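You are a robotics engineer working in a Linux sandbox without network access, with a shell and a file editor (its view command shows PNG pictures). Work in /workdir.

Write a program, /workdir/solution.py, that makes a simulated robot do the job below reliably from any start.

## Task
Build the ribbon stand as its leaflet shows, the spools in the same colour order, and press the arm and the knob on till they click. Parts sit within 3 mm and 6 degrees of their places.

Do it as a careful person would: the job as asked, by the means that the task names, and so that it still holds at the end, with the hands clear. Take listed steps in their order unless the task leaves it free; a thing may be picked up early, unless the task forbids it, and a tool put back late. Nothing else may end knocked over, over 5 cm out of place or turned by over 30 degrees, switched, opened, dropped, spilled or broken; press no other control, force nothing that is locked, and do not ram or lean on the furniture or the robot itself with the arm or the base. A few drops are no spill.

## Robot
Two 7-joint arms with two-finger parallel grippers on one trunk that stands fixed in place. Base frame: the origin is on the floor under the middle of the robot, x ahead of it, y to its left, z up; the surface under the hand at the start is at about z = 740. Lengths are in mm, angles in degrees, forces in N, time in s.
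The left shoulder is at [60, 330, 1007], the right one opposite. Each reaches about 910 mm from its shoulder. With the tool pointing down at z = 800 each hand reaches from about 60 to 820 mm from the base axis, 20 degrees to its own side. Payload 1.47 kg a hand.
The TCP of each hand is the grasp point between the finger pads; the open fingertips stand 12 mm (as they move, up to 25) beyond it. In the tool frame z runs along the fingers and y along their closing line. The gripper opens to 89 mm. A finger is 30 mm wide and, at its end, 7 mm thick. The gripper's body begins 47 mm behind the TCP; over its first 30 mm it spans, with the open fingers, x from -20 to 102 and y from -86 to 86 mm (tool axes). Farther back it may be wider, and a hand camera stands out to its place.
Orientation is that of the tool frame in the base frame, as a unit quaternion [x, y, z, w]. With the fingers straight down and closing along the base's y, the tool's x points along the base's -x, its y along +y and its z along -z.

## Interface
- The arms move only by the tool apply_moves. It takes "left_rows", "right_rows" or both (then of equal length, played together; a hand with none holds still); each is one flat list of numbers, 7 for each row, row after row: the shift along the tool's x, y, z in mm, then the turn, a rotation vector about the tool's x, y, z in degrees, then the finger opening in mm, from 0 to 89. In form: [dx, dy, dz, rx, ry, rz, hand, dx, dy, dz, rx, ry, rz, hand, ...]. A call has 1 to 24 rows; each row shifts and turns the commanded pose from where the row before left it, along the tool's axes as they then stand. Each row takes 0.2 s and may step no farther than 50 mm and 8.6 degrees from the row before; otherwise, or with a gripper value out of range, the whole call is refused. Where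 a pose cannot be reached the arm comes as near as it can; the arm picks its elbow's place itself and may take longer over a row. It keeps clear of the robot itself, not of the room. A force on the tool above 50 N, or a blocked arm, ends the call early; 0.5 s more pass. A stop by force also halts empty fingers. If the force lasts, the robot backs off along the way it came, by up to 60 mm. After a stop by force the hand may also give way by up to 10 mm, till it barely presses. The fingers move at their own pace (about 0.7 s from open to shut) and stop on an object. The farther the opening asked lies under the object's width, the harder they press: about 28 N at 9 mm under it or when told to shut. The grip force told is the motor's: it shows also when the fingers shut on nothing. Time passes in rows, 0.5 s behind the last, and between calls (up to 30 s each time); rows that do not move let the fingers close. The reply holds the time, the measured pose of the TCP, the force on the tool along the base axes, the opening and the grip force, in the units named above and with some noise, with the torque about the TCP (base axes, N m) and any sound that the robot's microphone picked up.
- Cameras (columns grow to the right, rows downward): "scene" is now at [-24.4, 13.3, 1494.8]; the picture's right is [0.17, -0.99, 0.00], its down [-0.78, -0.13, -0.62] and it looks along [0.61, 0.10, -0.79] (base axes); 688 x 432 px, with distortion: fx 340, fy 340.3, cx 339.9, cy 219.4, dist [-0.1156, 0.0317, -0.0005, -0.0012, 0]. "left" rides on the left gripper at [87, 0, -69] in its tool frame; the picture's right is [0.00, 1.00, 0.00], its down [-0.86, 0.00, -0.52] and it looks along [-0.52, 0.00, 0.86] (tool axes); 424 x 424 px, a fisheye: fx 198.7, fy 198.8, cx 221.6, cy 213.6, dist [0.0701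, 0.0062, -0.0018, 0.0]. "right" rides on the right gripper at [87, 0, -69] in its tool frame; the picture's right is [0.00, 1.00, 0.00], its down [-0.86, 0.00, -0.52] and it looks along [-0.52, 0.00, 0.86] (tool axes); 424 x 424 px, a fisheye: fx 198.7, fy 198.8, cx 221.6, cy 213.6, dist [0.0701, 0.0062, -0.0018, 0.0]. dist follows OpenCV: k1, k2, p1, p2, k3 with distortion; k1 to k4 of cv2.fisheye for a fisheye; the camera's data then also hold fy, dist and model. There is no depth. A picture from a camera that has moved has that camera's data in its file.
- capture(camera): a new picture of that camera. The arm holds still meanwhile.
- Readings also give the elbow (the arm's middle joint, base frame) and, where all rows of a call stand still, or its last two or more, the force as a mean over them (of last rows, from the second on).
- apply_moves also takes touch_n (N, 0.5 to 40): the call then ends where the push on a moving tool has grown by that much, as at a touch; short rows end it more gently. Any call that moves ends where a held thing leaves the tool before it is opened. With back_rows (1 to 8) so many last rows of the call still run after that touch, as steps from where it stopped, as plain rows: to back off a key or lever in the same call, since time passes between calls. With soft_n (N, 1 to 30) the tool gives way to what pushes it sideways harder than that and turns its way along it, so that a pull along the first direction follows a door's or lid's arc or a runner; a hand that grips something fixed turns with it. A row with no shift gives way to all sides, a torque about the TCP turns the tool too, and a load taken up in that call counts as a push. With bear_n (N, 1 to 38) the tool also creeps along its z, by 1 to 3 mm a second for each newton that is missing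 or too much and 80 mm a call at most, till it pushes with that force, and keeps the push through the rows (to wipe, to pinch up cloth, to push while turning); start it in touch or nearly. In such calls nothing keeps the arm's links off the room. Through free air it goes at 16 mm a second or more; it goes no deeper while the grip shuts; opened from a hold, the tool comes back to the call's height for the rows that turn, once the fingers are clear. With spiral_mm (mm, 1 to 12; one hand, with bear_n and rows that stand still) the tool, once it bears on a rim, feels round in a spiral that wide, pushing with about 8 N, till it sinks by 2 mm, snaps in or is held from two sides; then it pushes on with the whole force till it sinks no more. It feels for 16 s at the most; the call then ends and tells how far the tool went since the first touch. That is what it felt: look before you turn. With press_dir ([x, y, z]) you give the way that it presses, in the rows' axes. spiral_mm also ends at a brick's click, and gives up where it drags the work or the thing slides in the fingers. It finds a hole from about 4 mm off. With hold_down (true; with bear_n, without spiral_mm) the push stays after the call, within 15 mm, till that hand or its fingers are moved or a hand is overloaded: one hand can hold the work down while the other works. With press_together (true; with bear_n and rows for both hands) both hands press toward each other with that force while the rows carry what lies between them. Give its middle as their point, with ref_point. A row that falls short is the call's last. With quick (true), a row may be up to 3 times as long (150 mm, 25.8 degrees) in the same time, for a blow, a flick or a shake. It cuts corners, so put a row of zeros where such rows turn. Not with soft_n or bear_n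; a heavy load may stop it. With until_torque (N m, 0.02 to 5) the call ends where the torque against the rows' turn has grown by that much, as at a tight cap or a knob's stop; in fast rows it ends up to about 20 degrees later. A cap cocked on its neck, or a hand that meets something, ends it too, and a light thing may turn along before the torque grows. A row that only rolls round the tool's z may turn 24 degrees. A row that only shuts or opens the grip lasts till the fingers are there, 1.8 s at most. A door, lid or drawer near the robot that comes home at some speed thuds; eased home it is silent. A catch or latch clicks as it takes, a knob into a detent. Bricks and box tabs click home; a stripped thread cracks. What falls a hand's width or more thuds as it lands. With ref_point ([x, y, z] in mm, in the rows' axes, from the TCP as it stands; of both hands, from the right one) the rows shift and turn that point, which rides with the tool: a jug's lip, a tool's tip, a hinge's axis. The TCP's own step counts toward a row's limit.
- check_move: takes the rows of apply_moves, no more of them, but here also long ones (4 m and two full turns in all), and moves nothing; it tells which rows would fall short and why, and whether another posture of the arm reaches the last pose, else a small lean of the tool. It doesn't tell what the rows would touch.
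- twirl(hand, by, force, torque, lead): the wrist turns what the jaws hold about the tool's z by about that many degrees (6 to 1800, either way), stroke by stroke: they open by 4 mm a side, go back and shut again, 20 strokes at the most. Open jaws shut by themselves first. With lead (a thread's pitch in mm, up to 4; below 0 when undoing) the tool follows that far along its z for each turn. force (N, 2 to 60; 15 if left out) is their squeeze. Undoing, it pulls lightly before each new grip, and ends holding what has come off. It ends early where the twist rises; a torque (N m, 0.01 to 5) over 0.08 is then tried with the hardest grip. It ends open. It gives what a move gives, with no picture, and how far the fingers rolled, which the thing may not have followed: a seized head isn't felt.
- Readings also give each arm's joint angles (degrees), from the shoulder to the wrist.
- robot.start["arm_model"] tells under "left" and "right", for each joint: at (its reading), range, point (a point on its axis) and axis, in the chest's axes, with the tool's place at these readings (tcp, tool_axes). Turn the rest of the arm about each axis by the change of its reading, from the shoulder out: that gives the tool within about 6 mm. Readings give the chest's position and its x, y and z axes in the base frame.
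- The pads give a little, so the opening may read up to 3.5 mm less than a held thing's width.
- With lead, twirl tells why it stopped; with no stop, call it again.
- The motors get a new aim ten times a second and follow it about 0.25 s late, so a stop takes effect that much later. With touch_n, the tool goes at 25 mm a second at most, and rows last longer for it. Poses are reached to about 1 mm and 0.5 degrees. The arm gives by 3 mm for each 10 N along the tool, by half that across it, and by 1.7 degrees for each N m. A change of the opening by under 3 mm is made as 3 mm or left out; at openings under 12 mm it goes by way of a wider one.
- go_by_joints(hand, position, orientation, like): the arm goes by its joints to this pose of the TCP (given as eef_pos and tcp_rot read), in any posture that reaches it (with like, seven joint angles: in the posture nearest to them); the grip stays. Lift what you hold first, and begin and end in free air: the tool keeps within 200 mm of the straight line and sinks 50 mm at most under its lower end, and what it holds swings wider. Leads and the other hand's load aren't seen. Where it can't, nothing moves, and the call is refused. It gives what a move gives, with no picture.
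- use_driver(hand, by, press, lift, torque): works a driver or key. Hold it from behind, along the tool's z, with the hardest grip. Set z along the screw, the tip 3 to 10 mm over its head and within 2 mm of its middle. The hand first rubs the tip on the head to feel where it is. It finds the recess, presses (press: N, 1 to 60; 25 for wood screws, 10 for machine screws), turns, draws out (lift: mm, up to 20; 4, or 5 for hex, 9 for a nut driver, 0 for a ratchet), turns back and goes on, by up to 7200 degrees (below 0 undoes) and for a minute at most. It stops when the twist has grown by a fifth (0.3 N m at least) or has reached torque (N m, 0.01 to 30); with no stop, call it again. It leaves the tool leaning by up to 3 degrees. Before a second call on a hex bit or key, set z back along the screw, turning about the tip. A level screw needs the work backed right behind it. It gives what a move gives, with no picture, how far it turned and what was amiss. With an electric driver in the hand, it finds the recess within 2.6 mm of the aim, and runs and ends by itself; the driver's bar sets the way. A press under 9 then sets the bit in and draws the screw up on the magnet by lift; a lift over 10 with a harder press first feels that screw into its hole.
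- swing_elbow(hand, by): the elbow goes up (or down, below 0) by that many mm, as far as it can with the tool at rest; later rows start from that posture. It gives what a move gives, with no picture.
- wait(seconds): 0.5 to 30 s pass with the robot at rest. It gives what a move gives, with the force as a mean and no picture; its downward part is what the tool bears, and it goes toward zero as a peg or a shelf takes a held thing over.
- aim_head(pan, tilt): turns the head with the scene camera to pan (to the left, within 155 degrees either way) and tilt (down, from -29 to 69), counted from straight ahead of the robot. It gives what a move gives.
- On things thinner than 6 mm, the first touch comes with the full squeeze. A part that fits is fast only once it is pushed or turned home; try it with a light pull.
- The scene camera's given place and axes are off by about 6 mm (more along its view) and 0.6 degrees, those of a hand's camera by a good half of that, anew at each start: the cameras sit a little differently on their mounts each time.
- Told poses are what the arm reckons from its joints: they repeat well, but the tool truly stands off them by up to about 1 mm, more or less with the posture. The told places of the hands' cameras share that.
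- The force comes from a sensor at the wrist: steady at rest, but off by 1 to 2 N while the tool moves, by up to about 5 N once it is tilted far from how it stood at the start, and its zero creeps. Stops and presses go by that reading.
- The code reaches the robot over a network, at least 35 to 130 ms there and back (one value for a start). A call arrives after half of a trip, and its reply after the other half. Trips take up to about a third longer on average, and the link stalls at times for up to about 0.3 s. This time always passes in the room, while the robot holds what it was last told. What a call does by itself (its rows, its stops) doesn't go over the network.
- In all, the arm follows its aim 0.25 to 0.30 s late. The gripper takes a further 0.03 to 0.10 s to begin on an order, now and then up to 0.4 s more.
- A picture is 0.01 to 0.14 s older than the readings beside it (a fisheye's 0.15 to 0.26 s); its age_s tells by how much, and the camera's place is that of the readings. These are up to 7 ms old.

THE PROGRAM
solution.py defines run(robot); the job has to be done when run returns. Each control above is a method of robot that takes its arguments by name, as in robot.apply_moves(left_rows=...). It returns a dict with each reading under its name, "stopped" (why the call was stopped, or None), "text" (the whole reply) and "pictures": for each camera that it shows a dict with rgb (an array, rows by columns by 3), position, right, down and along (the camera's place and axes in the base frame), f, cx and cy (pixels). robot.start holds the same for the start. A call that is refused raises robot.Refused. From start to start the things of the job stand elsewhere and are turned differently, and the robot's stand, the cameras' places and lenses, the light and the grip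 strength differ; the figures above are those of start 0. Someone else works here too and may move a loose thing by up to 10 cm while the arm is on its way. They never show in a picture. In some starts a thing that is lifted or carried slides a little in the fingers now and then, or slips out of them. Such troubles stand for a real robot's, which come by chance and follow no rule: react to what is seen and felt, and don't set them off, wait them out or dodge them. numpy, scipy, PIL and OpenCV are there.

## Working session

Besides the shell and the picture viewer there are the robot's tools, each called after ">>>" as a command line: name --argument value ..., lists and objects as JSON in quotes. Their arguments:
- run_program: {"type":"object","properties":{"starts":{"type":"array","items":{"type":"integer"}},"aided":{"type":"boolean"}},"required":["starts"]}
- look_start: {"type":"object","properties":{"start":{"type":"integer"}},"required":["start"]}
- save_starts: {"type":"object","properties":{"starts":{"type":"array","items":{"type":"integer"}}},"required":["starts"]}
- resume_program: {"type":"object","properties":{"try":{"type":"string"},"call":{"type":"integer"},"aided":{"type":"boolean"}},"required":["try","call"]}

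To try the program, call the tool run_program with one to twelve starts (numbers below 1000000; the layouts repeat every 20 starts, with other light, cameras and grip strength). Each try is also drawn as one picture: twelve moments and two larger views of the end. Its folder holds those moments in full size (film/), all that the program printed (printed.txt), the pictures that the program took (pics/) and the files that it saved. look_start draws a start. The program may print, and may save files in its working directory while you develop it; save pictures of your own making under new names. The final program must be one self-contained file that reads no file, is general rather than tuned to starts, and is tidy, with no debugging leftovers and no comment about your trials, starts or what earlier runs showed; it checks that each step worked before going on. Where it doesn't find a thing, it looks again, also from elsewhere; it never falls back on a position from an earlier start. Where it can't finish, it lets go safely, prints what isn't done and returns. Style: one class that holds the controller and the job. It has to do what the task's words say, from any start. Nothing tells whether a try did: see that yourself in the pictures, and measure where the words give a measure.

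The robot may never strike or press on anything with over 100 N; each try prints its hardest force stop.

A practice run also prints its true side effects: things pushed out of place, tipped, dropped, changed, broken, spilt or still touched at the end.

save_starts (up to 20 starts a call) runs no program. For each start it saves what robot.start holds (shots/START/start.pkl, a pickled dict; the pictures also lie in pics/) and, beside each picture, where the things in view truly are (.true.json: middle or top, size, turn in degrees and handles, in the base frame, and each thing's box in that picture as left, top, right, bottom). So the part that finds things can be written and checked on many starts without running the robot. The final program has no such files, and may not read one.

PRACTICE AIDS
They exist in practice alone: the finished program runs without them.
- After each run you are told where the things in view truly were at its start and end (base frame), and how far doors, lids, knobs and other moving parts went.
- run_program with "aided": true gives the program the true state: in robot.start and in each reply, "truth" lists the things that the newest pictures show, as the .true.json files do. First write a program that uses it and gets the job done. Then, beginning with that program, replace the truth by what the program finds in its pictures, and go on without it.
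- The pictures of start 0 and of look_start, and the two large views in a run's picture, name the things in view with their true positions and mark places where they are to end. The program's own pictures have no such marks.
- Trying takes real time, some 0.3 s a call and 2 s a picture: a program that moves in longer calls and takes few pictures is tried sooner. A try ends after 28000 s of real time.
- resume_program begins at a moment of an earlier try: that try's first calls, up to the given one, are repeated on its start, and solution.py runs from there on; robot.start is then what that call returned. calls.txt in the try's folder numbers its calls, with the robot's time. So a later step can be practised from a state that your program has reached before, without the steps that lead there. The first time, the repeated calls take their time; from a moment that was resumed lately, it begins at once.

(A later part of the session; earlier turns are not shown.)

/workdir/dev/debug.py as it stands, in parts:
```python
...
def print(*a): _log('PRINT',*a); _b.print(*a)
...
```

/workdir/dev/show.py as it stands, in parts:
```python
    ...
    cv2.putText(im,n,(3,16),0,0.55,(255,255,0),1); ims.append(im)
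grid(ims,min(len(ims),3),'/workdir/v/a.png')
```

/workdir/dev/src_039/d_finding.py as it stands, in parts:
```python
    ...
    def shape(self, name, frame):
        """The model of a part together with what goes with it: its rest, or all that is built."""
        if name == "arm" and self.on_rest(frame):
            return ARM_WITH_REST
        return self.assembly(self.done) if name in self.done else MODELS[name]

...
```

>>> run_program --starts '[94,95,96,97,98,99,100,101,102,103]' --aided false

```text
start 94: the program ran to its end; ended at 830 s after 697 calls; force stops 0; side effects: none; picture: runs/039_start94/film.png
truly, at the start (base frame, mm): ribbon stand plinth middle [633.0, -55.0, 754.0], turned -65.0 degrees; ribbon stand upright middle [624.0, 133.0, 751.0], turned -160.0 degrees; satin ribbon spool middle [557.0, 456.0, 750.0], turned 119.0 degrees; satin ribbon spool middle [667.0, 418.0, 750.0], turned -154.0 degrees; satin ribbon spool middle [682.0, 234.0, 750.0], turned -147.0 degrees; satin ribbon spool middle [518.0, 347.0, 750.0], turned -48.0 degrees; satin ribbon spool middle [572.0, 223.0, 750.0], turned 81.0 degrees; ribbon stand arm middle [492.0, -33.0, 760.0], turned -18.0 degrees; ribbon stand knob middle [649.0, 345.0, 750.0], turned -154.0 degrees; dowel rest middle [491.0, -39.0, 750.0], turned -108.0 degrees; pressure cup middle [532.0, -205.0, 747.0], turned -90.0 degrees; waxer thumb nut middle [532.0, -285.0, 747.0], turned -90.0 degrees
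truly, at the end (base frame, mm): ribbon stand plinth middle [613.0, -37.0, 754.0], turned 80.0 degrees; ribbon stand upright middle [602.0, -101.0, 803.0], turned -100.0 degrees; satin ribbon spool middle [607.0, -73.0, 834.0], turned 172.0 degrees; satin ribbon spool middle [610.0, -53.0, 833.0], turned 168.0 degrees; satin ribbon spool middle [614.0, -33.0, 832.0], turned 168.0 degrees; satin ribbon spool middle [618.0, -13.0, 832.0], turned -10.0 degrees; satin ribbon spool middle [621.0, 7.0, 831.0], turned -179.0 degrees; ribbon stand knob middle [626.0, 31.0, 832.0], turned 168.0 degrees; worn wax ring middle [532.0, -365.0, 748.0], turned -90.0 degrees; scrap tray middle [542.0, -495.0, 753.0], turned -90.0 degrees; waxer thumb nut middle [532.0, -285.0, 747.0], turned -90.0 degrees; pressure cup middle [532.0, -205.0, 747.0], turned -90.0 degrees; new wax ring middle [642.0, -435.0, 748.0], turned -90.0 degrees
The ribbon stand is built.

start 95: the program ran to its end; ended at 753 s after 686 calls; force stops 0; side effects: none; picture: runs/039_start95/film.png
truly, at the start (base frame, mm): ribbon stand plinth middle [461.0, -4.0, 754.0], turned 56.0 degrees; ribbon stand upright middle [413.0, 221.0, 751.0], turned -66.0 degrees; satin ribbon spool middle [364.0, 463.0, 750.0], turned 78.0 degrees; satin ribbon spool middle [518.0, 419.0, 750.0], turned -18.0 degrees; satin ribbon spool middle [527.0, 330.0, 750.0], turned 3.0 degrees; satin ribbon spool middle [294.0, 251.0, 750.0], turned 94.0 degrees; satin ribbon spool middle [403.0, 348.0, 750.0], turned -124.0 degrees; ribbon stand arm middle [285.0, 18.0, 760.0], turned 32.0 degrees; ribbon stand knob middle [491.0, 505.0, 750.0], turned -132.0 degrees; ribbon stand leaflet middle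 [672.0, 156.0, 873.0], turned -90.0 degrees; dowel rest middle [289.0, 14.0, 750.0], turned -58.0 degrees; pressure cup middle [332.0, -155.0, 747.0], turned -90.0 degrees; waxer thumb nut middle [332.0, -235.0, 747.0], turned -90.0 degrees
truly, at the end (base frame, mm): ribbon stand plinth middle [473.0, 0.0, 754.0], turned 80.0 degrees; ribbon stand upright middle [461.0, -63.0, 803.0], turned -100.0 degrees; satin ribbon spool middle [466.0, -36.0, 834.0], turned -17.0 degrees; satin ribbon spool middle [470.0, -16.0, 833.0], turned -10.0 degrees; satin ribbon spool middle [474.0, 5.0, 832.0], turned -11.0 degrees; satin ribbon spool middle [477.0, 26.0, 832.0], turned 178.0 degrees; satin ribbon spool middle [481.0, 46.0, 831.0], turned 165.0 degrees; ribbon stand arm middle [473.0, 0.0, 834.0], turned -180.0 degrees; ribbon stand knob middle [485.0, 68.0, 832.0], turned 167.0 degrees; scrap tray middle [342.0, -445.0, 753.0], turned -90.0 degrees; new wax ring middle [442.0, -385.0, 748.0], turned -90.0 degrees; worn wax ring middle [332.0, -315.0, 748.0], turned -90.0 degrees; waxer thumb nut middle [332.0, -235.0, 747.0], turned -90.0 degrees; ribbon stand leaflet middle [672.0, 156.0, 873.0], turned -90.0 degrees; yarn waxer leaflet middle [671.0, -295.0, 873.0], turned -90.0 degrees; pressure cup middle [332.0, -155.0, 747.0], turned -90.0 degrees
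The ribbon stand is built.

start 96: the program ran to its end; ended at 938 s after 784 calls; force stops 0; side effects: none; picture: runs/039_start96/film.png
truly, at the start (base frame, mm): ribbon stand plinth middle [661.0, -57.0, 754.0], turned 55.0 degrees; ribbon stand upright middle [527.0, 192.0, 751.0], turned 90.0 degrees; satin ribbon spool middle [607.0, 409.0, 750.0], turned -85.0 degrees; satin ribbon spool middle [716.0, 234.0, 750.0], turned 26.0 degrees; satin ribbon spool middle [706.0, 113.0, 750.0], turned -144.0 degrees; satin ribbon spool middle [488.0, 415.0, 750.0], turned 65.0 degrees; satin ribbon spool middle [606.0, 227.0, 750.0], turned -81.0 degrees; ribbon stand arm middle [494.0, -2.0, 760.0], turned 1.0 degrees; ribbon stand knob middle [571.0, 345.0, 750.0], turned -129.0 degrees; dowel rest middle [495.0, -8.0, 750.0], turned -89.0 degrees; pressure cup middle [532.0, -205.0, 747.0], turned -90.0 degrees; waxer thumb nut middle [532.0, -285.0, 747.0], turned -90.0 degrees; worn wax ring middle [532.0, -365.0, 748.0], turned -90.0 degrees
truly, at the end (base frame, mm): ribbon stand plinth middle [626.0, -16.0, 754.0], turned 80.0 degrees; ribbon stand upright middle [614.0, -80.0, 803.0], turned -100.0 degrees; satin ribbon spool middle [619.0, -53.0, 834.0], turned -1.0 degrees; satin ribbon spool middle [623.0, -33.0, 833.0], turned -12.0 degrees; satin ribbon spool middle [627.0, -13.0, 832.0], turned -11.0 degrees; satin ribbon spool middle [630.0, 7.0, 832.0], turned -16.0 degrees; satin ribbon spool middle [633.0, 28.0, 831.0], turned -8.0 degrees; ribbon stand knob middle [638.0, 51.0, 832.0], turned 166.0 degrees; worn wax ring middle [532.0, -365.0, 748.0], turned -90.0 degrees; scrap tray middle [542.0, -495.0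, 753.0], turned -90.0 degrees; waxer thumb nut middle [532.0, -285.0, 747.0], turned -90.0 degrees; pressure cup middle [532.0, -205.0, 747.0], turned -90.0 degrees; new wax ring middle [642.0, -435.0, 748.0], turned -90.0 degrees
The ribbon stand is built.

start 97: the program ran to its end; ended at 859 s after 757 calls; force stops 0; side effects: none; picture: runs/039_start97/film.png
truly, at the start (base frame, mm): ribbon stand plinth middle [627.0, -6.0, 754.0], turned -78.0 degrees; ribbon stand upright middle [582.0, 155.0, 751.0], turned -177.0 degrees; satin ribbon spool middle [573.0, 250.0, 750.0], turned 20.0 degrees; satin ribbon spool middle [751.0, 347.0, 750.0], turned 125.0 degrees; satin ribbon spool middle [658.0, 247.0, 750.0], turned -95.0 degrees; satin ribbon spool middle [446.0, 137.0, 750.0], turned -43.0 degrees; satin ribbon spool middle [428.0, 318.0, 750.0], turned 27.0 degrees; ribbon stand arm middle [440.0, -11.0, 760.0], turned -31.0 degrees; ribbon stand knob middle [574.0, 388.0, 750.0], turned -55.0 degrees; dowel rest middle [438.0, -16.0, 750.0], turned -121.0 degrees; pressure cup middle [482.0, -255.0, 747.0], turned -90.0 degrees; waxer thumb nut middle [482.0, -335.0, 747.0], turned -90.0 degrees; ribbon stand leaflet middle [820.0, 66.0, 873.0], turned -93.0 degrees; worn wax ring middle [482.0, -415.0, 748.0], turned -90.0 degrees
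truly, at the end (base frame, mm): ribbon stand plinth middle [576.0, 1.0, 754.0], turned 90.0 degrees; ribbon stand upright middle [576.0, -64.0, 803.0], turned -90.0 degrees; satin ribbon spool middle [576.0, -35.0, 834.0], turned -2.0 degrees; satin ribbon spool middle [576.0, -14.0, 833.0], turned 18.0 degrees; satin ribbon spool middle [576.0, 6.0, 832.0], turned 17.0 degrees; satin ribbon spool middle [576.0, 26.0, 832.0], turned 1.0 degrees; satin ribbon spool middle [576.0, 47.0, 831.0], turned -2.0 degrees; ribbon stand knob middle [576.0, 70.0, 832.0], turned 3.0 degrees; worn wax ring middle [482.0, -415.0, 748.0], turned -90.0 degrees; waxer thumb nut middle [482.0, -335.0, 747.0], turned -90.0 degrees; pressure cup middle [482.0, -255.0, 747.0], turned -90.0 degrees; scrap tray middle [492.0, -545.0, 753.0], turned -90.0 degrees; new wax ring middle [592.0, -485.0, 748.0], turned -90.0 degrees
The ribbon stand is built.

start 98: the program ran to its end; ended at 852 s after 732 calls; force stops 0; side effects: none; picture: runs/039_start98/film.png
truly, at the start (base frame, mm): ribbon stand plinth middle [652.0, 19.0, 754.0], turned -144.0 degrees; ribbon stand upright middle [685.0, 220.0, 751.0], turned -68.0 degrees; satin ribbon spool middle [509.0, 414.0, 750.0], turned -160.0 degrees; satin ribbon spool middle [632.0, 487.0, 750.0], turned -63.0 degrees; satin ribbon spool middle [493.0, 324.0, 750.0], turned -54.0 degrees; satin ribbon spool middle [760.0, 440.0, 750.0], turned 168.0 degrees; satin ribbon spool middle [567.0, 222.0, 750.0], turned -97.0 degrees; ribbon stand arm middle [488.0, 73.0, 760.0], turned -25.0 degrees; ribbon stand knob middle [454.0, 205.0, 750.0], turned -7.0 degrees; dowel rest middle [486.0, 67.0, 750.0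], turned -115.0 degrees; pressure cup middle [532.0, -155.0, 747.0], turned -90.0 degrees; waxer thumb nut middle [532.0, -235.0, 747.0], turned -90.0 degrees
truly, at the end (base frame, mm): ribbon stand plinth middle [602.0, 67.0, 754.0], turned 90.0 degrees; ribbon stand upright middle [602.0, 2.0, 803.0], turned -90.0 degrees; satin ribbon spool middle [602.0, 31.0, 834.0], turned 180.0 degrees; satin ribbon spool middle [602.0, 51.0, 833.0], turned 3.0 degrees; satin ribbon spool middle [602.0, 71.0, 832.0], turned 3.0 degrees; satin ribbon spool middle [602.0, 91.0, 832.0], turned 3.0 degrees; satin ribbon spool middle [602.0, 112.0, 831.0], turned -4.0 degrees; ribbon stand knob middle [602.0, 136.0, 832.0], turned 0.0 degrees; scrap tray middle [542.0, -445.0, 753.0], turned -90.0 degrees; worn wax ring middle [532.0, -315.0, 748.0], turned -90.0 degrees; waxer thumb nut middle [532.0, -235.0, 747.0], turned -90.0 degrees; new wax ring middle [642.0, -385.0, 748.0], turned -90.0 degrees; dowel rest middle [486.0, 67.0, 750.0], turned -115.0 degrees; pressure cup middle [532.0, -155.0, 747.0], turned -90.0 degrees
The ribbon stand is built.

start 99: the program ran to its end; ended at 855 s after 689 calls; force stops 0; side effects: none; picture: runs/039_start99/film.png
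truly, at the start (base frame, mm): ribbon stand plinth middle [602.0, 5.0, 754.0], turned 180.0 degrees; ribbon stand upright middle [654.0, 346.0, 751.0], turned 84.0 degrees; satin ribbon spool middle [657.0, 490.0, 750.0], turned -77.0 degrees; satin ribbon spool middle [488.0, 409.0, 750.0], turned -117.0 degrees; satin ribbon spool middle [562.0, 294.0, 750.0], turned -94.0 degrees; satin ribbon spool middle [461.0, 239.0, 750.0], turned -163.0 degrees; satin ribbon spool middle [623.0, 159.0, 750.0], turned 133.0 degrees; ribbon stand arm middle [436.0, 75.0, 760.0], turned -11.0 degrees; ribbon stand knob middle [577.0, 492.0, 750.0], turned -52.0 degrees; dowel rest middle [435.0, 69.0, 750.0], turned -101.0 degrees; pressure cup middle [482.0, -155.0, 747.0], turned -90.0 degrees; waxer thumb nut middle [482.0, -235.0, 747.0], turned -90.0 degrees
truly, at the end (base frame, mm): ribbon stand plinth middle [592.0, 6.0, 754.0], turned 81.0 degrees; ribbon stand upright middle [582.0, -57.0, 803.0], turned -99.0 degrees; satin ribbon spool middle [586.0, -30.0, 834.0], turned -6.0 degrees; satin ribbon spool middle [590.0, -10.0, 833.0], turned 167.0 degrees; satin ribbon spool middle [593.0, 11.0, 832.0], turned 15.0 degrees; satin ribbon spool middle [596.0, 31.0, 832.0], turned 170.0 degrees; satin ribbon spool middle [600.0, 51.0, 831.0], turned -7.0 degrees; ribbon stand knob middle [603.0, 75.0, 832.0], turned -7.0 degrees; scrap tray middle [492.0, -445.0, 753.0], turned -90.0 degrees; worn wax ring middle [482.0, -315.0, 748.0], turned -90.0 degrees; waxer thumb nut middle [482.0, -235.0, 747.0], turned -90.0 degrees; new wax ring middle [592.0, -385.0, 748.0], turned -90.0 degrees; pressure cup middle [482.0, -155.0, 747.0], turned -90.0 degrees; dowel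 rest middle [435.0, 69.0, 750.0], turned -101.0 degrees; ribbon stand leaflet middle [825.0, 262.0, 873.0], turned -89.0 degrees
The ribbon stand is built.

start 100: the program ran to its end; ended at 1739 s after 1324 calls; force stops 0; side effects: none; picture: runs/039_start100/film.png
truly, at the start (base frame, mm): ribbon stand plinth middle [594.0, -102.0, 754.0], turned -91.0 degrees; ribbon stand upright middle [621.0, 134.0, 751.0], turned -179.0 degrees; satin ribbon spool middle [484.0, 297.0, 750.0], turned -110.0 degrees; satin ribbon spool middle [594.0, 271.0, 750.0], turned 149.0 degrees; satin ribbon spool middle [537.0, 398.0, 750.0], turned 175.0 degrees; satin ribbon spool middle [495.0, 170.0, 750.0], turned 141.0 degrees; satin ribbon spool middle [634.0, 395.0, 750.0], turned 135.0 degrees; ribbon stand arm middle [423.0, 19.0, 760.0], turned 15.0 degrees; ribbon stand knob middle [719.0, 362.0, 750.0], turned 77.0 degrees; dowel rest middle [425.0, 13.0, 750.0], turned -75.0 degrees; pressure cup middle [482.0, -255.0, 747.0], turned -90.0 degrees; waxer thumb nut middle [482.0, -335.0, 747.0], turned -90.0 degrees; ribbon stand leaflet middle [829.0, 63.0, 873.0], turned -89.0 degrees
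truly, at the end (base frame, mm): ribbon stand plinth middle [585.0, -22.0, 754.0], turned 80.0 degrees; ribbon stand upright middle [574.0, -85.0, 803.0], turned -100.0 degrees; satin ribbon spool middle [579.0, -58.0, 834.0], turned 94.0 degrees; satin ribbon spool middle [582.0, -38.0, 833.0], turned 171.0 degrees; satin ribbon spool middle [586.0, -17.0, 832.0], turned 170.0 degrees; satin ribbon spool middle [589.0, 3.0, 832.0], turned 172.0 degrees; satin ribbon spool middle [592.0, 22.0, 831.0], turned 171.0 degrees; ribbon stand knob middle [596.0, 46.0, 832.0], turned -11.0 degrees; worn wax ring middle [482.0, -415.0, 748.0], turned -90.0 degrees; waxer thumb nut middle [482.0, -335.0, 747.0], turned -90.0 degrees; pressure cup middle [482.0, -255.0, 747.0], turned -90.0 degrees; scrap tray middle [492.0, -545.0, 753.0], turned -90.0 degrees; new wax ring middle [592.0, -485.0, 748.0], turned -90.0 degrees
Trouble: the red slipped out of the fingers.
Trouble: the knob slipped out of the fingers.
Trouble: the knob slipped out of the fingers.
The ribbon stand is built.

start 101: the program ran to its end; ended at 1902 s after 1480 calls; force stops 0; side effects: none; picture: runs/039_start101/film.png
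truly, at the start (base frame, mm): ribbon stand plinth middle [534.0, 88.0, 754.0], turned -87.0 degrees; ribbon stand upright middle [497.0, 229.0, 751.0], turned 178.0 degrees; satin ribbon spool middle [409.0, 445.0, 750.0], turned 59.0 degrees; satin ribbon spool middle [531.0, 353.0, 750.0], turned 35.0 degrees; satin ribbon spool middle [508.0, 454.0, 750.0], turned 94.0 degrees; satin ribbon spool middle [321.0, 213.0, 750.0], turned 91.0 degrees; satin ribbon spool middle [379.0, 340.0, 750.0], turned 40.0 degrees; ribbon stand arm middle [315.0, 84.0, 760.0], turned -1.0 degrees; ribbon stand knob middle [382.0, 118.0, 750.0], turned 57.0 degrees; dowel rest middle [316.0, 78.0, 750.0], turned -91.0 degrees; pressure cup middle [382.0, -155.0, 747.0], turned -90.0 degrees; waxer thumb nut middle [382.0, -235.0, 747.0], turned -90.0 degrees
truly, at the end (base frame, mm): ribbon stand plinth middle [525.0, 91.0, 754.0], turned 90.0 degrees; ribbon stand upright middle [525.0, 26.0, 803.0], turned -90.0 degrees; satin ribbon spool middle [525.0, 54.0, 834.0], turned -5.0 degrees; satin ribbon spool middle [525.0, 75.0, 833.0], turned -6.0 degrees; satin ribbon spool middle [525.0, 95.0, 832.0], turned -170.0 degrees; satin ribbon spool middle [525.0, 115.0, 832.0], turned -177.0 degrees; satin ribbon spool middle [525.0, 137.0, 831.0], turned 1.0 degrees; ribbon stand knob middle [525.0, 160.0, 832.0], turned -15.0 degrees; scrap tray middle [392.0, -445.0, 753.0], turned -90.0 degrees; worn wax ring middle [382.0, -315.0, 748.0], turned -90.0 degrees; new wax ring middle [492.0, -385.0, 748.0], turned -90.0 degrees; waxer thumb nut middle [382.0, -235.0, 747.0], turned -90.0 degrees; ribbon stand leaflet middle [715.0, 227.0, 873.0], turned -92.0 degrees;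 pressure cup middle [382.0, -155.0, 747.0], turned -90.0 degrees; yarn waxer leaflet middle [721.0, -295.0, 873.0], turned -90.0 degrees; dowel rest middle [316.0, 78.0, 750.0], turned -91.0 degrees
Trouble: the yellow slipped out of the fingers.
Trouble: the yellow slipped out of the fingers.
Trouble: the green slipped out of the fingers.
Trouble: the green slipped out of the fingers.
Trouble: the blue slipped out of the fingers.
Trouble: the purple slipped out of the fingers.
The ribbon stand is built.

start 102: the program ran to its end; ended at 853 s after 752 calls; force stops 0; side effects: none; picture: runs/039_start102/film.png
truly, at the start (base frame, mm): ribbon stand plinth middle [598.0, 104.0, 754.0], turned 131.0 degrees; ribbon stand upright middle [610.0, 254.0, 751.0], turned -177.0 degrees; satin ribbon spool middle [639.0, 341.0, 750.0], turned 34.0 degrees; satin ribbon spool middle [513.0, 502.0, 750.0], turned 160.0 degrees; satin ribbon spool middle [515.0, 377.0, 750.0], turned -152.0 degrees; satin ribbon spool middle [418.0, 185.0, 750.0], turned -173.0 degrees; satin ribbon spool middle [759.0, 486.0, 750.0], turned -61.0 degrees; ribbon stand arm middle [443.0, -5.0, 760.0], turned -3.0 degrees; ribbon stand knob middle [458.0, 303.0, 750.0], turned 3.0 degrees; dowel rest middle [443.0, -11.0, 750.0], turned -93.0 degrees; pressure cup middle [482.0, -155.0, 747.0], turned -90.0 degrees; waxer thumb nut middle [482.0, -235.0, 747.0], turned -90.0 degrees; worn wax ring middle [482.0, -315.0, 748.0], turned -90.0 degrees; ribbon stand leaflet middle [809.0, 166.0, 873.0], turned -90.0 degrees
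truly, at the end (base frame, mm): ribbon stand plinth middle [639.0, 77.0, 754.0], turned 90.0 degrees; ribbon stand upright middle [639.0, 12.0, 803.0], turned -90.0 degrees; satin ribbon spool middle [639.0, 40.0, 834.0], turned -1.0 degrees; satin ribbon spool middle [638.0, 60.0, 833.0], turned -179.0 degrees; satin ribbon spool middle [639.0, 80.0, 832.0], turned 180.0 degrees; satin ribbon spool middle [638.0, 101.0, 832.0], turned 180.0 degrees; satin ribbon spool middle [638.0, 121.0, 831.0], turned -5.0 degrees; ribbon stand knob middle [638.0, 146.0, 832.0], turned 0.0 degrees; scrap tray middle [492.0, -445.0, 753.0], turned -90.0 degrees; worn wax ring middle [482.0, -315.0, 748.0], turned -90.0 degrees; waxer thumb nut middle [482.0, -235.0, 747.0], turned -90.0 degrees; new wax ring middle [592.0, -385.0, 748.0], turned -90.0 degrees; pressure cup middle [482.0, -155.0, 747.0], turned -90.0 degrees
The ribbon stand is built.

start 103: the program ran to its end; ended at 789 s after 678 calls; force stops 0; side effects: none; picture: runs/039_start103/film.png
truly, at the start (base frame, mm): ribbon stand plinth middle [545.0, 111.0, 754.0], turned 89.0 degrees; ribbon stand upright middle [440.0, 311.0, 751.0], turned 90.0 degrees; satin ribbon spool middle [701.0, 477.0, 750.0], turned 8.0 degrees; satin ribbon spool middle [580.0, 399.0, 750.0], turned -176.0 degrees; satin ribbon spool middle [606.0, 271.0, 750.0], turned 23.0 degrees; satin ribbon spool middle [359.0, 310.0, 750.0], turned -177.0 degrees; satin ribbon spool middle [421.0, 434.0, 750.0], turned -175.0 degrees; ribbon stand arm middle [432.0, 26.0, 760.0], turned 13.0 degrees; ribbon stand knob middle [444.0, 171.0, 750.0], turned 27.0 degrees; dowel rest middle [434.0, 20.0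, 750.0], turned -77.0 degrees; pressure cup middle [432.0, -155.0, 747.0], turned -90.0 degrees; ribbon stand leaflet middle [767.0, 160.0, 873.0], turned -89.0 degrees; waxer thumb nut middle [432.0, -235.0, 747.0], turned -90.0 degrees
truly, at the end (base frame, mm): ribbon stand plinth middle [545.0, 113.0, 754.0], turned 90.0 degrees; ribbon stand upright middle [544.0, 48.0, 803.0], turned -90.0 degrees; satin ribbon spool middle [545.0, 77.0, 834.0], turned -177.0 degrees; satin ribbon spool middle [545.0, 97.0, 833.0], turned 180.0 degrees; satin ribbon spool middle [545.0, 117.0, 832.0], turned 180.0 degrees; satin ribbon spool middle [545.0, 138.0, 832.0], turned 180.0 degrees; satin ribbon spool middle [545.0, 158.0, 831.0], turned 180.0 degrees; ribbon stand knob middle [545.0, 182.0, 832.0], turned -4.0 degrees; scrap tray middle [442.0, -445.0, 753.0], turned -90.0 degrees; worn wax ring middle [432.0, -315.0, 748.0], turned -90.0 degrees; new wax ring middle [542.0, -385.0, 748.0], turned -90.0 degrees; waxer thumb nut middle [432.0, -235.0, 747.0], turned -90.0 degrees; pressure cup middle [432.0, -155.0, 747.0], turned -90.0 degrees; ribbon stand leaflet middle [767.0, 160.0, 873.0], turned -89.0 degrees
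The ribbon stand is built.
```

```bash
cd /workdir
cat > dev/meas.py <<'EOF'
"""stdin lines: start plinth_x y heading, then x y of upright, five spools, knob"""
import sys,numpy as np
nom=np.array([11+15.5+20.5*k for k in range(5)]+[131])+33*np.sin(np.radians(2))
for line in sys.stdin:
    s,x,y,h,*p=map(float,line.split()); a=np.radians(h); d=np.reshape(p,(-1,2))-[x,y]
    al,si=d@[np.cos(a),np.sin(a)],d@[-np.sin(a),np.cos(a)]
    print(int(s),'upright',round(al[0]+65,1),'along',(al[1:]-al[0]-nom).round(1),'side',abs(si).max().round(1),'deg',round(np.degrees(np.arctan2(*(d[-1]-d[0])[::-1]))-h,1))
EOF
python3 dev/meas.py <<'EOF'
94 613 -37 80 602 -101 607 -73 610 -53 614 -33 618 -13 621 7 626 31
95 473 0 80 461 -63 466 -36 470 -16 474 5 477 26 481 46 485 68
96 626 -16 80 614 -80 619 -53 623 -33 627 -13 630 7 633 28 638 51
97 576 1 90 576 -64 576 -35 576 -14 576 6 576 26 576 47 576 70
98 602 67 90 602 2 602 31 602 51 602 71 602 91 602 112 602 136
99 592 6 81 582 -57 586 -30 590 -10 593 11 596 31 600 51 603 75
100 585 -22 80 574 -85 579 -58 582 -38 586 -17 589 3 592 22 596 46
101 525 91 90 525 26 525 54 525 75 525 95 525 115 525 137 525 160
102 639 77 90 639 12 639 40 638 60 639 80 638 101 638 121 638 146
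103 545 113 90 544 48 545 77 545 97 545 117 545 138 545 158 545 182
EOF
cat > dev/ends.py <<'EOF'
import sys,glob,cv2,numpy as np
ims=[]
for d in sorted(glob.glob(f'/workdir/runs/{int(sys.argv[1]):03d}_start*'),key=lambda d:int(d.split('start')[1])):
    im=cv2.imread(sorted(glob.glob(d+'/film/*'))[-1]); h,sa,v=np.moveaxis(cv2.cvtColor(im,cv2.COLOR_BGR2HSV).astype(int),2,0)
    B=lambda m:cv2.GaussianBlur(m.astype(np.float32),(0,0),12)
    sc=B((sa>120)&(v>60)&(h>17)&(h<33))*B((sa>90)&(v>30)&(h>100)&(h<150))*B((sa>70)&(v>30)&(h>45)&(h<90))
    y,x=np.unravel_index(sc.argmax(),sc.shape); y=np.clip(y-40,0,im.shape[0]-85); x=np.clip(x-50,0,im.shape[1]-100)
    c=cv2.resize(im[y:y+85,x:x+100],None,fx=2.4,fy=2.4,interpolation=cv2.INTER_CUBIC); c=(255*(c/255.)**0.75).astype(np.uint8)
    cv2.putText(c,d.split('start')[1],(3,16),0,0.55,(0,255,255),1); ims.append(c)
cv2.imwrite('/workdir/v/a.png',np.vstack([np.hstack(ims[k:k+5]) for k in (0,5)]))
EOF
python3 dev/ends.py 39
```

```text
94 upright 0.1 along [0.8 0.5 0.4 0.3 0.  2. ] side 1.0 deg -0.3
95 upright 0.9 along [-0.2 -0.3  0.6  1.3  1.2  1. ] side 0.9 deg -0.4
96 upright -0.1 along [-0.2 -0.3 -0.4 -0.7  0.   1. ] side 0.7 deg -0.4
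97 upright 0.0 along [1.3 1.8 1.3 0.8 1.3 1.8] side 0.0 deg 0.0
98 upright 0.0 along [ 1.3  0.8  0.3 -0.2  0.3  1.8] side 0.0 deg 0.0
99 upright 1.2 along [-0.4 -0.5  0.2 -0.  -0.2  1.5] side 0.9 deg -0.0
100 upright 1.0 along [-0.2 -0.5  0.4  0.1 -1.2  0.7] side 1.0 deg 0.5
101 upright 0.0 along [ 0.3  0.8  0.3 -0.2  1.3  1.8] side 0.0 deg 0.0
102 upright 0.0 along [ 0.3 -0.2 -0.7 -0.2 -0.7  1.8] side 1.0 deg 0.4
103 upright 0.0 along [1.3 0.8 0.3 0.8 0.3 1.8] side 1.0 deg -0.4
```

View /workdir/v/a.png

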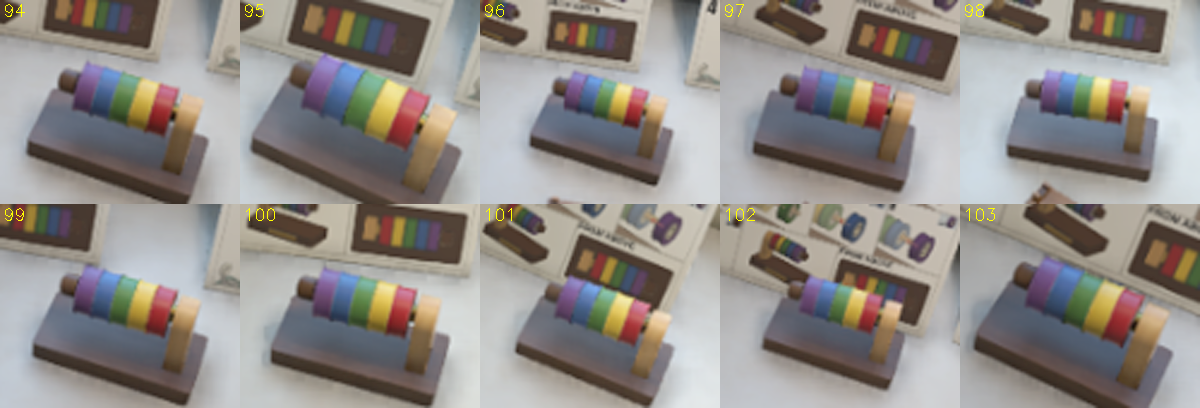

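```bash
cd /workdir; md5sum solution.py
```

```text
51fdfe046b5bac733bf7ba949d1e4e13  solution.py
```

>>> run_program --starts '[104,105,106,107,108,109,110,111,112,113]' --aided false

```text
start 104: the program ran to its end; ended at 1037 s after 908 calls; force stops 0; side effects: none; picture: runs/040_start104/film.png
truly, at the start (base frame, mm): ribbon stand plinth middle [605.0, -89.0, 754.0], turned 172.0 degrees; ribbon stand upright middle [640.0, 61.0, 751.0], turned -42.0 degrees; satin ribbon spool middle [540.0, 331.0, 750.0], turned -87.0 degrees; satin ribbon spool middle [640.0, 319.0, 750.0], turned -143.0 degrees; satin ribbon spool middle [510.0, 55.0, 750.0], turned 22.0 degrees; satin ribbon spool middle [477.0, 179.0, 750.0], turned 117.0 degrees; satin ribbon spool middle [428.0, 323.0, 750.0], turned -42.0 degrees; ribbon stand arm middle [437.0, -86.0, 760.0], turned -9.0 degrees; ribbon stand knob middle [559.0, 225.0, 750.0], turned -54.0 degrees; dowel rest middle [437.0, -93.0, 750.0], turned -99.0 degrees; pressure cup middle [482.0, -255.0, 747.0], turned -90.0 degrees; waxer thumb nut middle [482.0, -335.0, 747.0], turned -90.0 degrees
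truly, at the end (base frame, mm): ribbon stand plinth middle [593.0, -12.0, 754.0], turned 65.0 degrees; ribbon stand upright middle [566.0, -70.0, 803.0], turned -115.0 degrees; satin ribbon spool middle [578.0, -45.0, 834.0], turned 1.0 degrees; satin ribbon spool middle [586.0, -27.0, 833.0], turned 151.0 degrees; satin ribbon spool middle [595.0, -9.0, 832.0], turned -29.0 degrees; satin ribbon spool middle [603.0, 10.0, 832.0], turned 156.0 degrees; satin ribbon spool middle [612.0, 29.0, 831.0], turned -24.0 degrees; ribbon stand knob middle [623.0, 51.0, 832.0], turned -25.0 degrees; worn wax ring middle [482.0, -415.0, 748.0], turned -90.0 degrees; waxer thumb nut middle [482.0, -335.0, 747.0], turned -90.0 degrees; pressure cup middle [482.0, -255.0, 747.0], turned -90.0 degrees; scrap tray middle [492.0, -545.0, 753.0], turned -90.0 degrees; new wax ring middle [592.0, -485.0, 748.0], turned -90.0 degrees; dowel rest middle [437.0, -92.0, 750.0], turned -99.0 degrees
The ribbon stand is built.

start 105: the program ran to its end; ended at 836 s after 719 calls; force stops 0; side effects: none; picture: runs/040_start105/film.png
truly, at the start (base frame, mm): ribbon stand plinth middle [535.0, -4.0, 754.0], turned -79.0 degrees; ribbon stand upright middle [482.0, 223.0, 751.0], turned 69.0 degrees; satin ribbon spool middle [607.0, 217.0, 750.0], turned -166.0 degrees; satin ribbon spool middle [399.0, 387.0, 750.0], turned -59.0 degrees; satin ribbon spool middle [539.0, 332.0, 750.0], turned -7.0 degrees; satin ribbon spool middle [420.0, 492.0, 750.0], turned 136.0 degrees; satin ribbon spool middle [638.0, 479.0, 750.0], turned 11.0 degrees; ribbon stand arm middle [396.0, 86.0, 760.0], turned -5.0 degrees; ribbon stand knob middle [375.0, 250.0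, 750.0], turned -62.0 degrees; dowel rest middle [396.0, 80.0, 750.0], turned -95.0 degrees; pressure cup middle [432.0, -155.0, 747.0], turned -90.0 degrees; waxer thumb nut middle [432.0, -235.0, 747.0], turned -90.0 degrees; ribbon stand leaflet middle [768.0, 190.0, 873.0], turned -89.0 degrees
truly, at the end (base frame, mm): ribbon stand plinth middle [586.0, 46.0, 754.0], turned 90.0 degrees; ribbon stand upright middle [586.0, -19.0, 803.0], turned -90.0 degrees; satin ribbon spool middle [586.0, 11.0, 834.0], turned 177.0 degrees; satin ribbon spool middle [586.0, 31.0, 833.0], turned 4.0 degrees; satin ribbon spool middle [585.0, 51.0, 832.0], turned 0.0 degrees; satin ribbon spool middle [585.0, 71.0, 832.0], turned -176.0 degrees; satin ribbon spool middle [585.0, 91.0, 831.0], turned -1.0 degrees; ribbon stand knob middle [585.0, 115.0, 832.0], turned 2.0 degrees; scrap tray middle [442.0, -445.0, 753.0], turned -90.0 degrees; worn wax ring middle [432.0, -315.0, 748.0], turned -90.0 degrees; new wax ring middle [542.0, -385.0, 748.0], turned -90.0 degrees; waxer thumb nut middle [432.0, -235.0, 747.0], turned -90.0 degrees; pressure cup middle [432.0, -155.0, 747.0], turned -90.0 degrees; dowel rest middle [395.0, 80.0, 750.0], turned -94.0 degrees; ribbon stand leaflet middle [768.0, 190.0, 873.0], turned -89.0 degrees
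The ribbon stand is built.

start 106: the program ran to its end; ended at 1091 s after 923 calls; force stops 0; side effects: none; picture: runs/040_start106/film.png
truly, at the start (base frame, mm): ribbon stand plinth middle [586.0, -22.0, 754.0], turned 81.0 degrees; ribbon stand upright middle [578.0, 140.0, 751.0], turned -16.0 degrees; satin ribbon spool middle [557.0, 423.0, 750.0], turned 139.0 degrees; satin ribbon spool middle [672.0, 335.0, 750.0], turned -68.0 degrees; satin ribbon spool middle [686.0, 436.0, 750.0], turned 22.0 degrees; satin ribbon spool middle [393.0, 264.0, 750.0], turned 75.0 degrees; satin ribbon spool middle [666.0, 239.0, 750.0], turned -98.0 degrees; ribbon stand arm middle [461.0, 57.0, 760.0], turned -19.0 degrees; ribbon stand knob middle [692.0, 57.0, 750.0], turned -152.0 degrees; pressure cup middle [482.0, -205.0, 747.0], turned -90.0 degrees; dowel rest middle [460.0, 51.0, 750.0], turned -109.0 degrees; waxer thumb nut middle [482.0, -285.0, 747.0], turned -90.0 degrees; worn wax ring middle [482.0, -365.0, 748.0], turned -90.0 degrees
truly, at the end (base frame, mm): ribbon stand plinth middle [586.0, -19.0, 754.0], turned 81.0 degrees; ribbon stand upright middle [576.0, -83.0, 803.0], turned -103.0 degrees; satin ribbon spool middle [581.0, -56.0, 834.0], turned 172.0 degrees; satin ribbon spool middle [584.0, -36.0, 833.0], turned -6.0 degrees; satin ribbon spool middle [587.0, -16.0, 832.0], turned -11.0 degrees; satin ribbon spool middle [591.0, 4.0, 832.0], turned -15.0 degrees; satin ribbon spool middle [594.0, 25.0, 831.0], turned 6.0 degrees; ribbon stand knob middle [597.0, 49.0, 832.0], turned 173.0 degrees; worn wax ring middle [482.0, -365.0, 748.0], turned -90.0 degrees; scrap tray middle [492.0, -495.0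, 753.0], turned -90.0 degrees; waxer thumb nut middle [482.0, -285.0, 747.0], turned -90.0 degrees; new wax ring middle [592.0, -435.0, 748.0], turned -90.0 degrees; pressure cup middle [482.0, -205.0, 747.0], turned -90.0 degrees; dowel rest middle [460.0, 51.0, 750.0], turned -109.0 degrees
Trouble: the knob slipped out of the fingers.
The ribbon stand is built.

start 107: the program ran to its end; ended at 906 s after 763 calls; force stops 0; side effects: none; picture: runs/040_start107/film.png
truly, at the start (base frame, mm): ribbon stand plinth middle [518.0, 35.0, 754.0], turned -97.0 degrees; ribbon stand upright middle [529.0, 280.0, 751.0], turned -155.0 degrees; satin ribbon spool middle [426.0, 280.0, 750.0], turned 91.0 degrees; satin ribbon spool middle [557.0, 388.0, 750.0], turned 118.0 degrees; satin ribbon spool middle [391.0, 447.0, 750.0], turned -165.0 degrees; satin ribbon spool middle [295.0, 328.0, 750.0], turned 45.0 degrees; satin ribbon spool middle [343.0, 540.0, 750.0], turned -10.0 degrees; ribbon stand arm middle [369.0, 128.0, 760.0], turned -18.0 degrees; ribbon stand knob middle [522.0, 170.0, 750.0], turned 68.0 degrees; dowel rest middle [369.0, 122.0, 750.0], turned -108.0 degrees; pressure cup middle [382.0, -105.0, 747.0], turned -90.0 degrees; ribbon stand leaflet middle [725.0, 267.0, 873.0], turned -88.0 degrees; waxer thumb nut middle [382.0, -185.0, 747.0], turned -90.0 degrees
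truly, at the end (base frame, mm): ribbon stand plinth middle [548.0, 27.0, 754.0], turned 90.0 degrees; ribbon stand upright middle [548.0, -37.0, 803.0], turned -100.0 degrees; satin ribbon spool middle [547.0, -9.0, 834.0], turned -163.0 degrees; satin ribbon spool middle [548.0, 11.0, 833.0], turned -177.0 degrees; satin ribbon spool middle [548.0, 31.0, 832.0], turned 179.0 degrees; satin ribbon spool middle [548.0, 51.0, 832.0], turned -2.0 degrees; satin ribbon spool middle [548.0, 72.0, 831.0], turned 1.0 degrees; ribbon stand arm middle [548.0, 27.0, 834.0], turned -167.0 degrees; ribbon stand knob middle [548.0, 96.0, 832.0], turned 137.0 degrees; scrap tray middle [392.0, -395.0, 753.0], turned -90.0 degrees; new wax ring middle [492.0, -335.0, 748.0], turned -90.0 degrees; worn wax ring middle [382.0, -265.0, 748.0], turned -90.0 degrees; ribbon stand leaflet middle [725.0, 267.0, 873.0], turned -88.0 degrees; waxer thumb nut middle [382.0, -185.0, 747.0], turned -90.0 degrees; dowel rest middle [368.0, 122.0, 750.0], turned -108.0 degrees; pressure cup middle [382.0, -105.0, 747.0], turned -90.0 degrees
The ribbon stand is built.

start 108: the program ran to its end; ended at 1077 s after 905 calls; force stops 0; side effects: none; picture: runs/040_start108/film.png
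truly, at the start (base frame, mm): ribbon stand plinth middle [609.0, -50.0, 754.0], turned 128.0 degrees; ribbon stand upright middle [599.0, 108.0, 751.0], turned 164.0 degrees; satin ribbon spool middle [498.0, 378.0, 750.0], turned -61.0 degrees; satin ribbon spool middle [465.0, 193.0, 750.0], turned -67.0 degrees; satin ribbon spool middle [663.0, 310.0, 750.0], turned -84.0 degrees; satin ribbon spool middle [636.0, 393.0, 750.0], turned 164.0 degrees; satin ribbon spool middle [399.0, 311.0, 750.0], turned 53.0 degrees; ribbon stand arm middle [447.0, 38.0, 760.0], turned -28.0 degrees; ribbon stand knob middle [578.0, 315.0, 750.0], turned -48.0 degrees; dowel rest middle [445.0, 33.0, 750.0], turned -118.0 degrees; pressure cup middle [482.0, -205.0, 747.0], turned -90.0 degrees; waxer thumb nut middle [482.0, -285.0, 747.0], turned -90.0 degrees
truly, at the end (base frame, mm): ribbon stand plinth middle [608.0, -48.0, 754.0], turned 80.0 degrees; ribbon stand upright middle [597.0, -112.0, 803.0], turned -99.0 degrees; satin ribbon spool middle [602.0, -84.0, 834.0], turned -7.0 degrees; satin ribbon spool middle [605.0, -65.0, 833.0], turned -9.0 degrees; satin ribbon spool middle [608.0, -45.0, 832.0], turned 1.0 degrees; satin ribbon spool middle [612.0, -25.0, 832.0], turned 171.0 degrees; satin ribbon spool middle [615.0, -2.0, 831.0], turned -14.0 degrees; ribbon stand knob middle [619.0, 20.0, 832.0], turned -8.0 degrees; worn wax ring middle [482.0, -365.0, 748.0], turned -90.0 degrees; scrap tray middle [492.0, -495.0, 753.0], turned -90.0 degrees; waxer thumb nut middle [482.0, -285.0, 747.0], turned -90.0 degrees; new wax ring middle [592.0, -435.0, 748.0], turned -90.0 degrees; pressure cup middle [482.0, -205.0, 747.0], turned -90.0 degrees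; dowel rest middle [445.0, 33.0, 750.0], turned -118.0 degrees
The ribbon stand is built.

start 109: the program ran to its end; ended at 861 s after 711 calls; force stops 0; side effects: none; picture: runs/040_start109/film.png
truly, at the start (base frame, mm): ribbon stand plinth middle [622.0, 4.0, 754.0], turned -106.0 degrees; ribbon stand upright middle [644.0, 261.0, 751.0], turned 159.0 degrees; satin ribbon spool middle [565.0, 360.0, 750.0], turned 49.0 degrees; satin ribbon spool middle [605.0, 474.0, 750.0], turned 114.0 degrees; satin ribbon spool middle [667.0, 365.0, 750.0], turned 119.0 degrees; satin ribbon spool middle [460.0, 342.0, 750.0], turned -56.0 degrees; satin ribbon spool middle [531.0, 221.0, 750.0], turned 93.0 degrees; ribbon stand arm middle [445.0, 68.0, 760.0], turned -16.0 degrees; ribbon stand knob middle [515.0, 149.0, 750.0], turned -87.0 degrees; dowel rest middle [445.0, 62.0, 750.0], turned -106.0 degrees; pressure cup middle [482.0, -155.0, 747.0], turned -90.0 degrees; waxer thumb nut middle [482.0, -235.0, 747.0], turned -90.0 degrees
truly, at the end (base frame, mm): ribbon stand plinth middle [604.0, 63.0, 754.0], turned 89.0 degrees; ribbon stand upright middle [604.0, -1.0, 803.0], turned -103.0 degrees; satin ribbon spool middle [604.0, 27.0, 834.0], turned -2.0 degrees; satin ribbon spool middle [605.0, 47.0, 833.0], turned -172.0 degrees; satin ribbon spool middle [605.0, 68.0, 832.0], turned -178.0 degrees; satin ribbon spool middle [605.0, 89.0, 832.0], turned 2.0 degrees; satin ribbon spool middle [605.0, 110.0, 831.0], turned -170.0 degrees; ribbon stand knob middle [605.0, 132.0, 832.0], turned 1.0 degrees; scrap tray middle [492.0, -445.0, 753.0], turned -90.0 degrees; worn wax ring middle [482.0, -315.0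, 748.0], turned -90.0 degrees; waxer thumb nut middle [482.0, -235.0, 747.0], turned -90.0 degrees; new wax ring middle [592.0, -385.0, 748.0], turned -90.0 degrees; pressure cup middle [482.0, -155.0, 747.0], turned -90.0 degrees; dowel rest middle [445.0, 62.0, 750.0], turned -106.0 degrees
The ribbon stand is built.

start 110: the program ran to its end; ended at 844 s after 725 calls; force stops 0; side effects: none; picture: runs/040_start110/film.png
truly, at the start (base frame, mm): ribbon stand plinth middle [620.0, 76.0, 754.0], turned -88.0 degrees; ribbon stand upright middle [651.0, 249.0, 751.0], turned -76.0 degrees; satin ribbon spool middle [588.0, 514.0, 750.0], turned -73.0 degrees; satin ribbon spool middle [721.0, 514.0, 750.0], turned -164.0 degrees; satin ribbon spool middle [544.0, 319.0, 750.0], turned -178.0 degrees; satin ribbon spool middle [493.0, 430.0, 750.0], turned 136.0 degrees; satin ribbon spool middle [503.0, 525.0, 750.0], turned 102.0 degrees; ribbon stand arm middle [509.0, 183.0, 760.0], turned -29.0 degrees; ribbon stand knob middle [465.0, 321.0, 750.0], turned -16.0 degrees; dowel rest middle [507.0, 178.0, 750.0], turned -119.0 degrees; pressure cup middle [532.0, -105.0, 747.0], turned -90.0 degrees; waxer thumb nut middle [532.0, -185.0, 747.0], turned -90.0 degrees
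truly, at the end (base frame, mm): ribbon stand plinth middle [613.0, 62.0, 754.0], turned 90.0 degrees; ribbon stand upright middle [613.0, -2.0, 803.0], turned -90.0 degrees; satin ribbon spool middle [613.0, 25.0, 834.0], turned 5.0 degrees; satin ribbon spool middle [613.0, 46.0, 833.0], turned 180.0 degrees; satin ribbon spool middle [613.0, 66.0, 832.0], turned -179.0 degrees; satin ribbon spool middle [613.0, 88.0, 832.0], turned -178.0 degrees; satin ribbon spool middle [612.0, 109.0, 831.0], turned -173.0 degrees; ribbon stand knob middle [612.0, 131.0, 832.0], turned 1.0 degrees; scrap tray middle [542.0, -395.0, 753.0], turned -90.0 degrees; dowel rest middle [507.0, 178.0, 750.0], turned -119.0 degrees; worn wax ring middle [532.0, -265.0, 748.0], turned -90.0 degrees; waxer thumb nut middle [532.0, -185.0, 747.0], turned -90.0 degrees; new wax ring middle [642.0, -335.0, 748.0], turned -90.0 degrees
The ribbon stand is built.

start 111: the program ran to its end; ended at 847 s after 733 calls; force stops 0; side effects: none; picture: runs/040_start111/film.png
truly, at the start (base frame, mm): ribbon stand plinth middle [665.0, 38.0, 754.0], turned 61.0 degrees; ribbon stand upright middle [682.0, 245.0, 751.0], turned 126.0 degrees; satin ribbon spool middle [596.0, 454.0, 750.0], turned -48.0 degrees; satin ribbon spool middle [483.0, 456.0, 750.0], turned -82.0 degrees; satin ribbon spool middle [792.0, 454.0, 750.0], turned 174.0 degrees; satin ribbon spool middle [476.0, 330.0, 750.0], turned 118.0 degrees; satin ribbon spool middle [570.0, 274.0, 750.0], turned -72.0 degrees; ribbon stand arm middle [528.0, 26.0, 760.0], turned 7.0 degrees; ribbon stand knob middle [493.0, 171.0, 750.0], turned -14.0 degrees; dowel rest middle [530.0, 20.0,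 750.0], turned -83.0 degrees; pressure cup middle [532.0, -155.0, 747.0], turned -90.0 degrees; waxer thumb nut middle [532.0, -235.0, 747.0], turned -90.0 degrees
truly, at the end (base frame, mm): ribbon stand plinth middle [667.0, 60.0, 754.0], turned 90.0 degrees; ribbon stand upright middle [667.0, -4.0, 803.0], turned -93.0 degrees; satin ribbon spool middle [667.0, 23.0, 834.0], turned 5.0 degrees; satin ribbon spool middle [667.0, 45.0, 833.0], turned 9.0 degrees; satin ribbon spool middle [667.0, 65.0, 832.0], turned 3.0 degrees; satin ribbon spool middle [668.0, 85.0, 832.0], turned -173.0 degrees; satin ribbon spool middle [668.0, 106.0, 831.0], turned 7.0 degrees; ribbon stand knob middle [668.0, 129.0, 832.0], turned -1.0 degrees; scrap tray middle [542.0, -445.0, 753.0], turned -90.0 degrees; worn wax ring middle [532.0, -315.0, 748.0], turned -90.0 degrees; waxer thumb nut middle [532.0, -235.0, 747.0], turned -90.0 degrees; new wax ring middle [642.0, -385.0, 748.0], turned -90.0 degrees; pressure cup middle [532.0, -155.0, 747.0], turned -90.0 degrees
The ribbon stand is built.

start 112: the program ran to its end; ended at 978 s after 793 calls; force stops 0; side effects: none; picture: runs/040_start112/film.png
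truly, at the start (base frame, mm): ribbon stand plinth middle [713.0, 70.0, 754.0], turned -90.0 degrees; ribbon stand upright middle [667.0, 234.0, 751.0], turned 154.0 degrees; satin ribbon spool middle [513.0, 431.0, 750.0], turned -32.0 degrees; satin ribbon spool middle [615.0, 338.0, 750.0], turned 0.0 degrees; satin ribbon spool middle [617.0, 131.0, 750.0], turned -2.0 degrees; satin ribbon spool middle [499.0, 305.0, 750.0], turned 60.0 degrees; satin ribbon spool middle [761.0, 449.0, 750.0], turned -160.0 degrees; ribbon stand arm middle [544.0, 103.0, 760.0], turned -2.0 degrees; ribbon stand knob middle [617.0, 45.0, 750.0], turned -179.0 degrees; pressure cup middle [532.0, -155.0, 747.0], turned -90.0 degrees; waxer thumb nut middle [532.0, -235.0, 747.0], turned -90.0 degrees; dowel rest middle [545.0, 97.0, 750.0], turned -92.0 degrees; worn wax ring middle [532.0, -315.0, 748.0], turned -90.0 degrees; new wax ring middle [642.0, -385.0, 748.0], turned -90.0 degrees
truly, at the end (base frame, mm): ribbon stand plinth middle [691.0, 57.0, 754.0], turned 80.0 degrees; ribbon stand upright middle [679.0, -6.0, 803.0], turned -100.0 degrees; satin ribbon spool middle [684.0, 21.0, 834.0], turned -9.0 degrees; satin ribbon spool middle [688.0, 40.0, 833.0], turned -11.0 degrees; satin ribbon spool middle [691.0, 60.0, 832.0], turned -14.0 degrees; satin ribbon spool middle [695.0, 82.0, 832.0], turned -15.0 degrees; satin ribbon spool middle [699.0, 102.0, 831.0], turned -9.0 degrees; ribbon stand knob middle [703.0, 125.0, 832.0], turned 165.0 degrees; scrap tray middle [542.0, -445.0, 753.0], turned -90.0 degrees; worn wax ring middle [532.0, -315.0, 748.0], turned -90.0 degrees; waxer thumb nut middle [532.0, -235.0, 747.0], turned -90.0 degrees; new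 wax ring middle [642.0, -385.0, 748.0], turned -90.0 degrees; dowel rest middle [544.0, 97.0, 750.0], turned -92.0 degrees; pressure cup middle [532.0, -155.0, 747.0], turned -90.0 degrees
The ribbon stand is built.

start 113: the program ran to its end; ended at 794 s after 704 calls; force stops 0; side effects: none; picture: runs/040_start113/film.png
truly, at the start (base frame, mm): ribbon stand plinth middle [610.0, -62.0, 754.0], turned -79.0 degrees; ribbon stand upright middle [513.0, 201.0, 751.0], turned 113.0 degrees; satin ribbon spool middle [673.0, 331.0, 750.0], turned 68.0 degrees; satin ribbon spool middle [408.0, 349.0, 750.0], turned 16.0 degrees; satin ribbon spool middle [639.0, 139.0, 750.0], turned 13.0 degrees; satin ribbon spool middle [419.0, 216.0, 750.0], turned 22.0 degrees; satin ribbon spool middle [523.0, 390.0, 750.0], turned -21.0 degrees; ribbon stand arm middle [462.0, 51.0, 760.0], turned 16.0 degrees; ribbon stand knob middle [597.0, 279.0, 750.0], turned 102.0 degrees; dowel rest middle [465.0, 46.0, 750.0], turned -74.0 degrees; pressure cup middle [482.0, -255.0, 747.0], turned -90.0 degrees; waxer thumb nut middle [482.0, -335.0, 747.0], turned -90.0 degrees; worn wax ring middle [482.0, -415.0, 748.0], turned -90.0 degrees
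truly, at the end (base frame, mm): ribbon stand plinth middle [581.0, -16.0, 754.0], turned 80.0 degrees; ribbon stand upright middle [571.0, -79.0, 804.0], turned -122.0 degrees; satin ribbon spool middle [576.0, -52.0, 834.0], turned 178.0 degrees; satin ribbon spool middle [579.0, -32.0, 833.0], turned -10.0 degrees; satin ribbon spool middle [583.0, -12.0, 833.0], turned 170.0 degrees; satin ribbon spool middle [586.0, 8.0, 832.0], turned -12.0 degrees; satin ribbon spool middle [590.0, 30.0, 831.0], turned -9.0 degrees; ribbon stand knob middle [594.0, 52.0, 832.0], turned 175.0 degrees; worn wax ring middle [482.0, -415.0, 748.0], turned -90.0 degrees; waxer thumb nut middle [482.0, -335.0, 747.0], turned -90.0 degrees; pressure cup middle [482.0, -255.0, 747.0], turned -90.0 degrees; scrap tray middle [492.0, -545.0, 753.0], turned -90.0 degrees; new wax ring middle [592.0, -485.0, 748.0], turned -90.0 degrees; dowel rest middle [464.0, 45.0, 750.0], turned -74.0 degrees
The ribbon stand is built.
```

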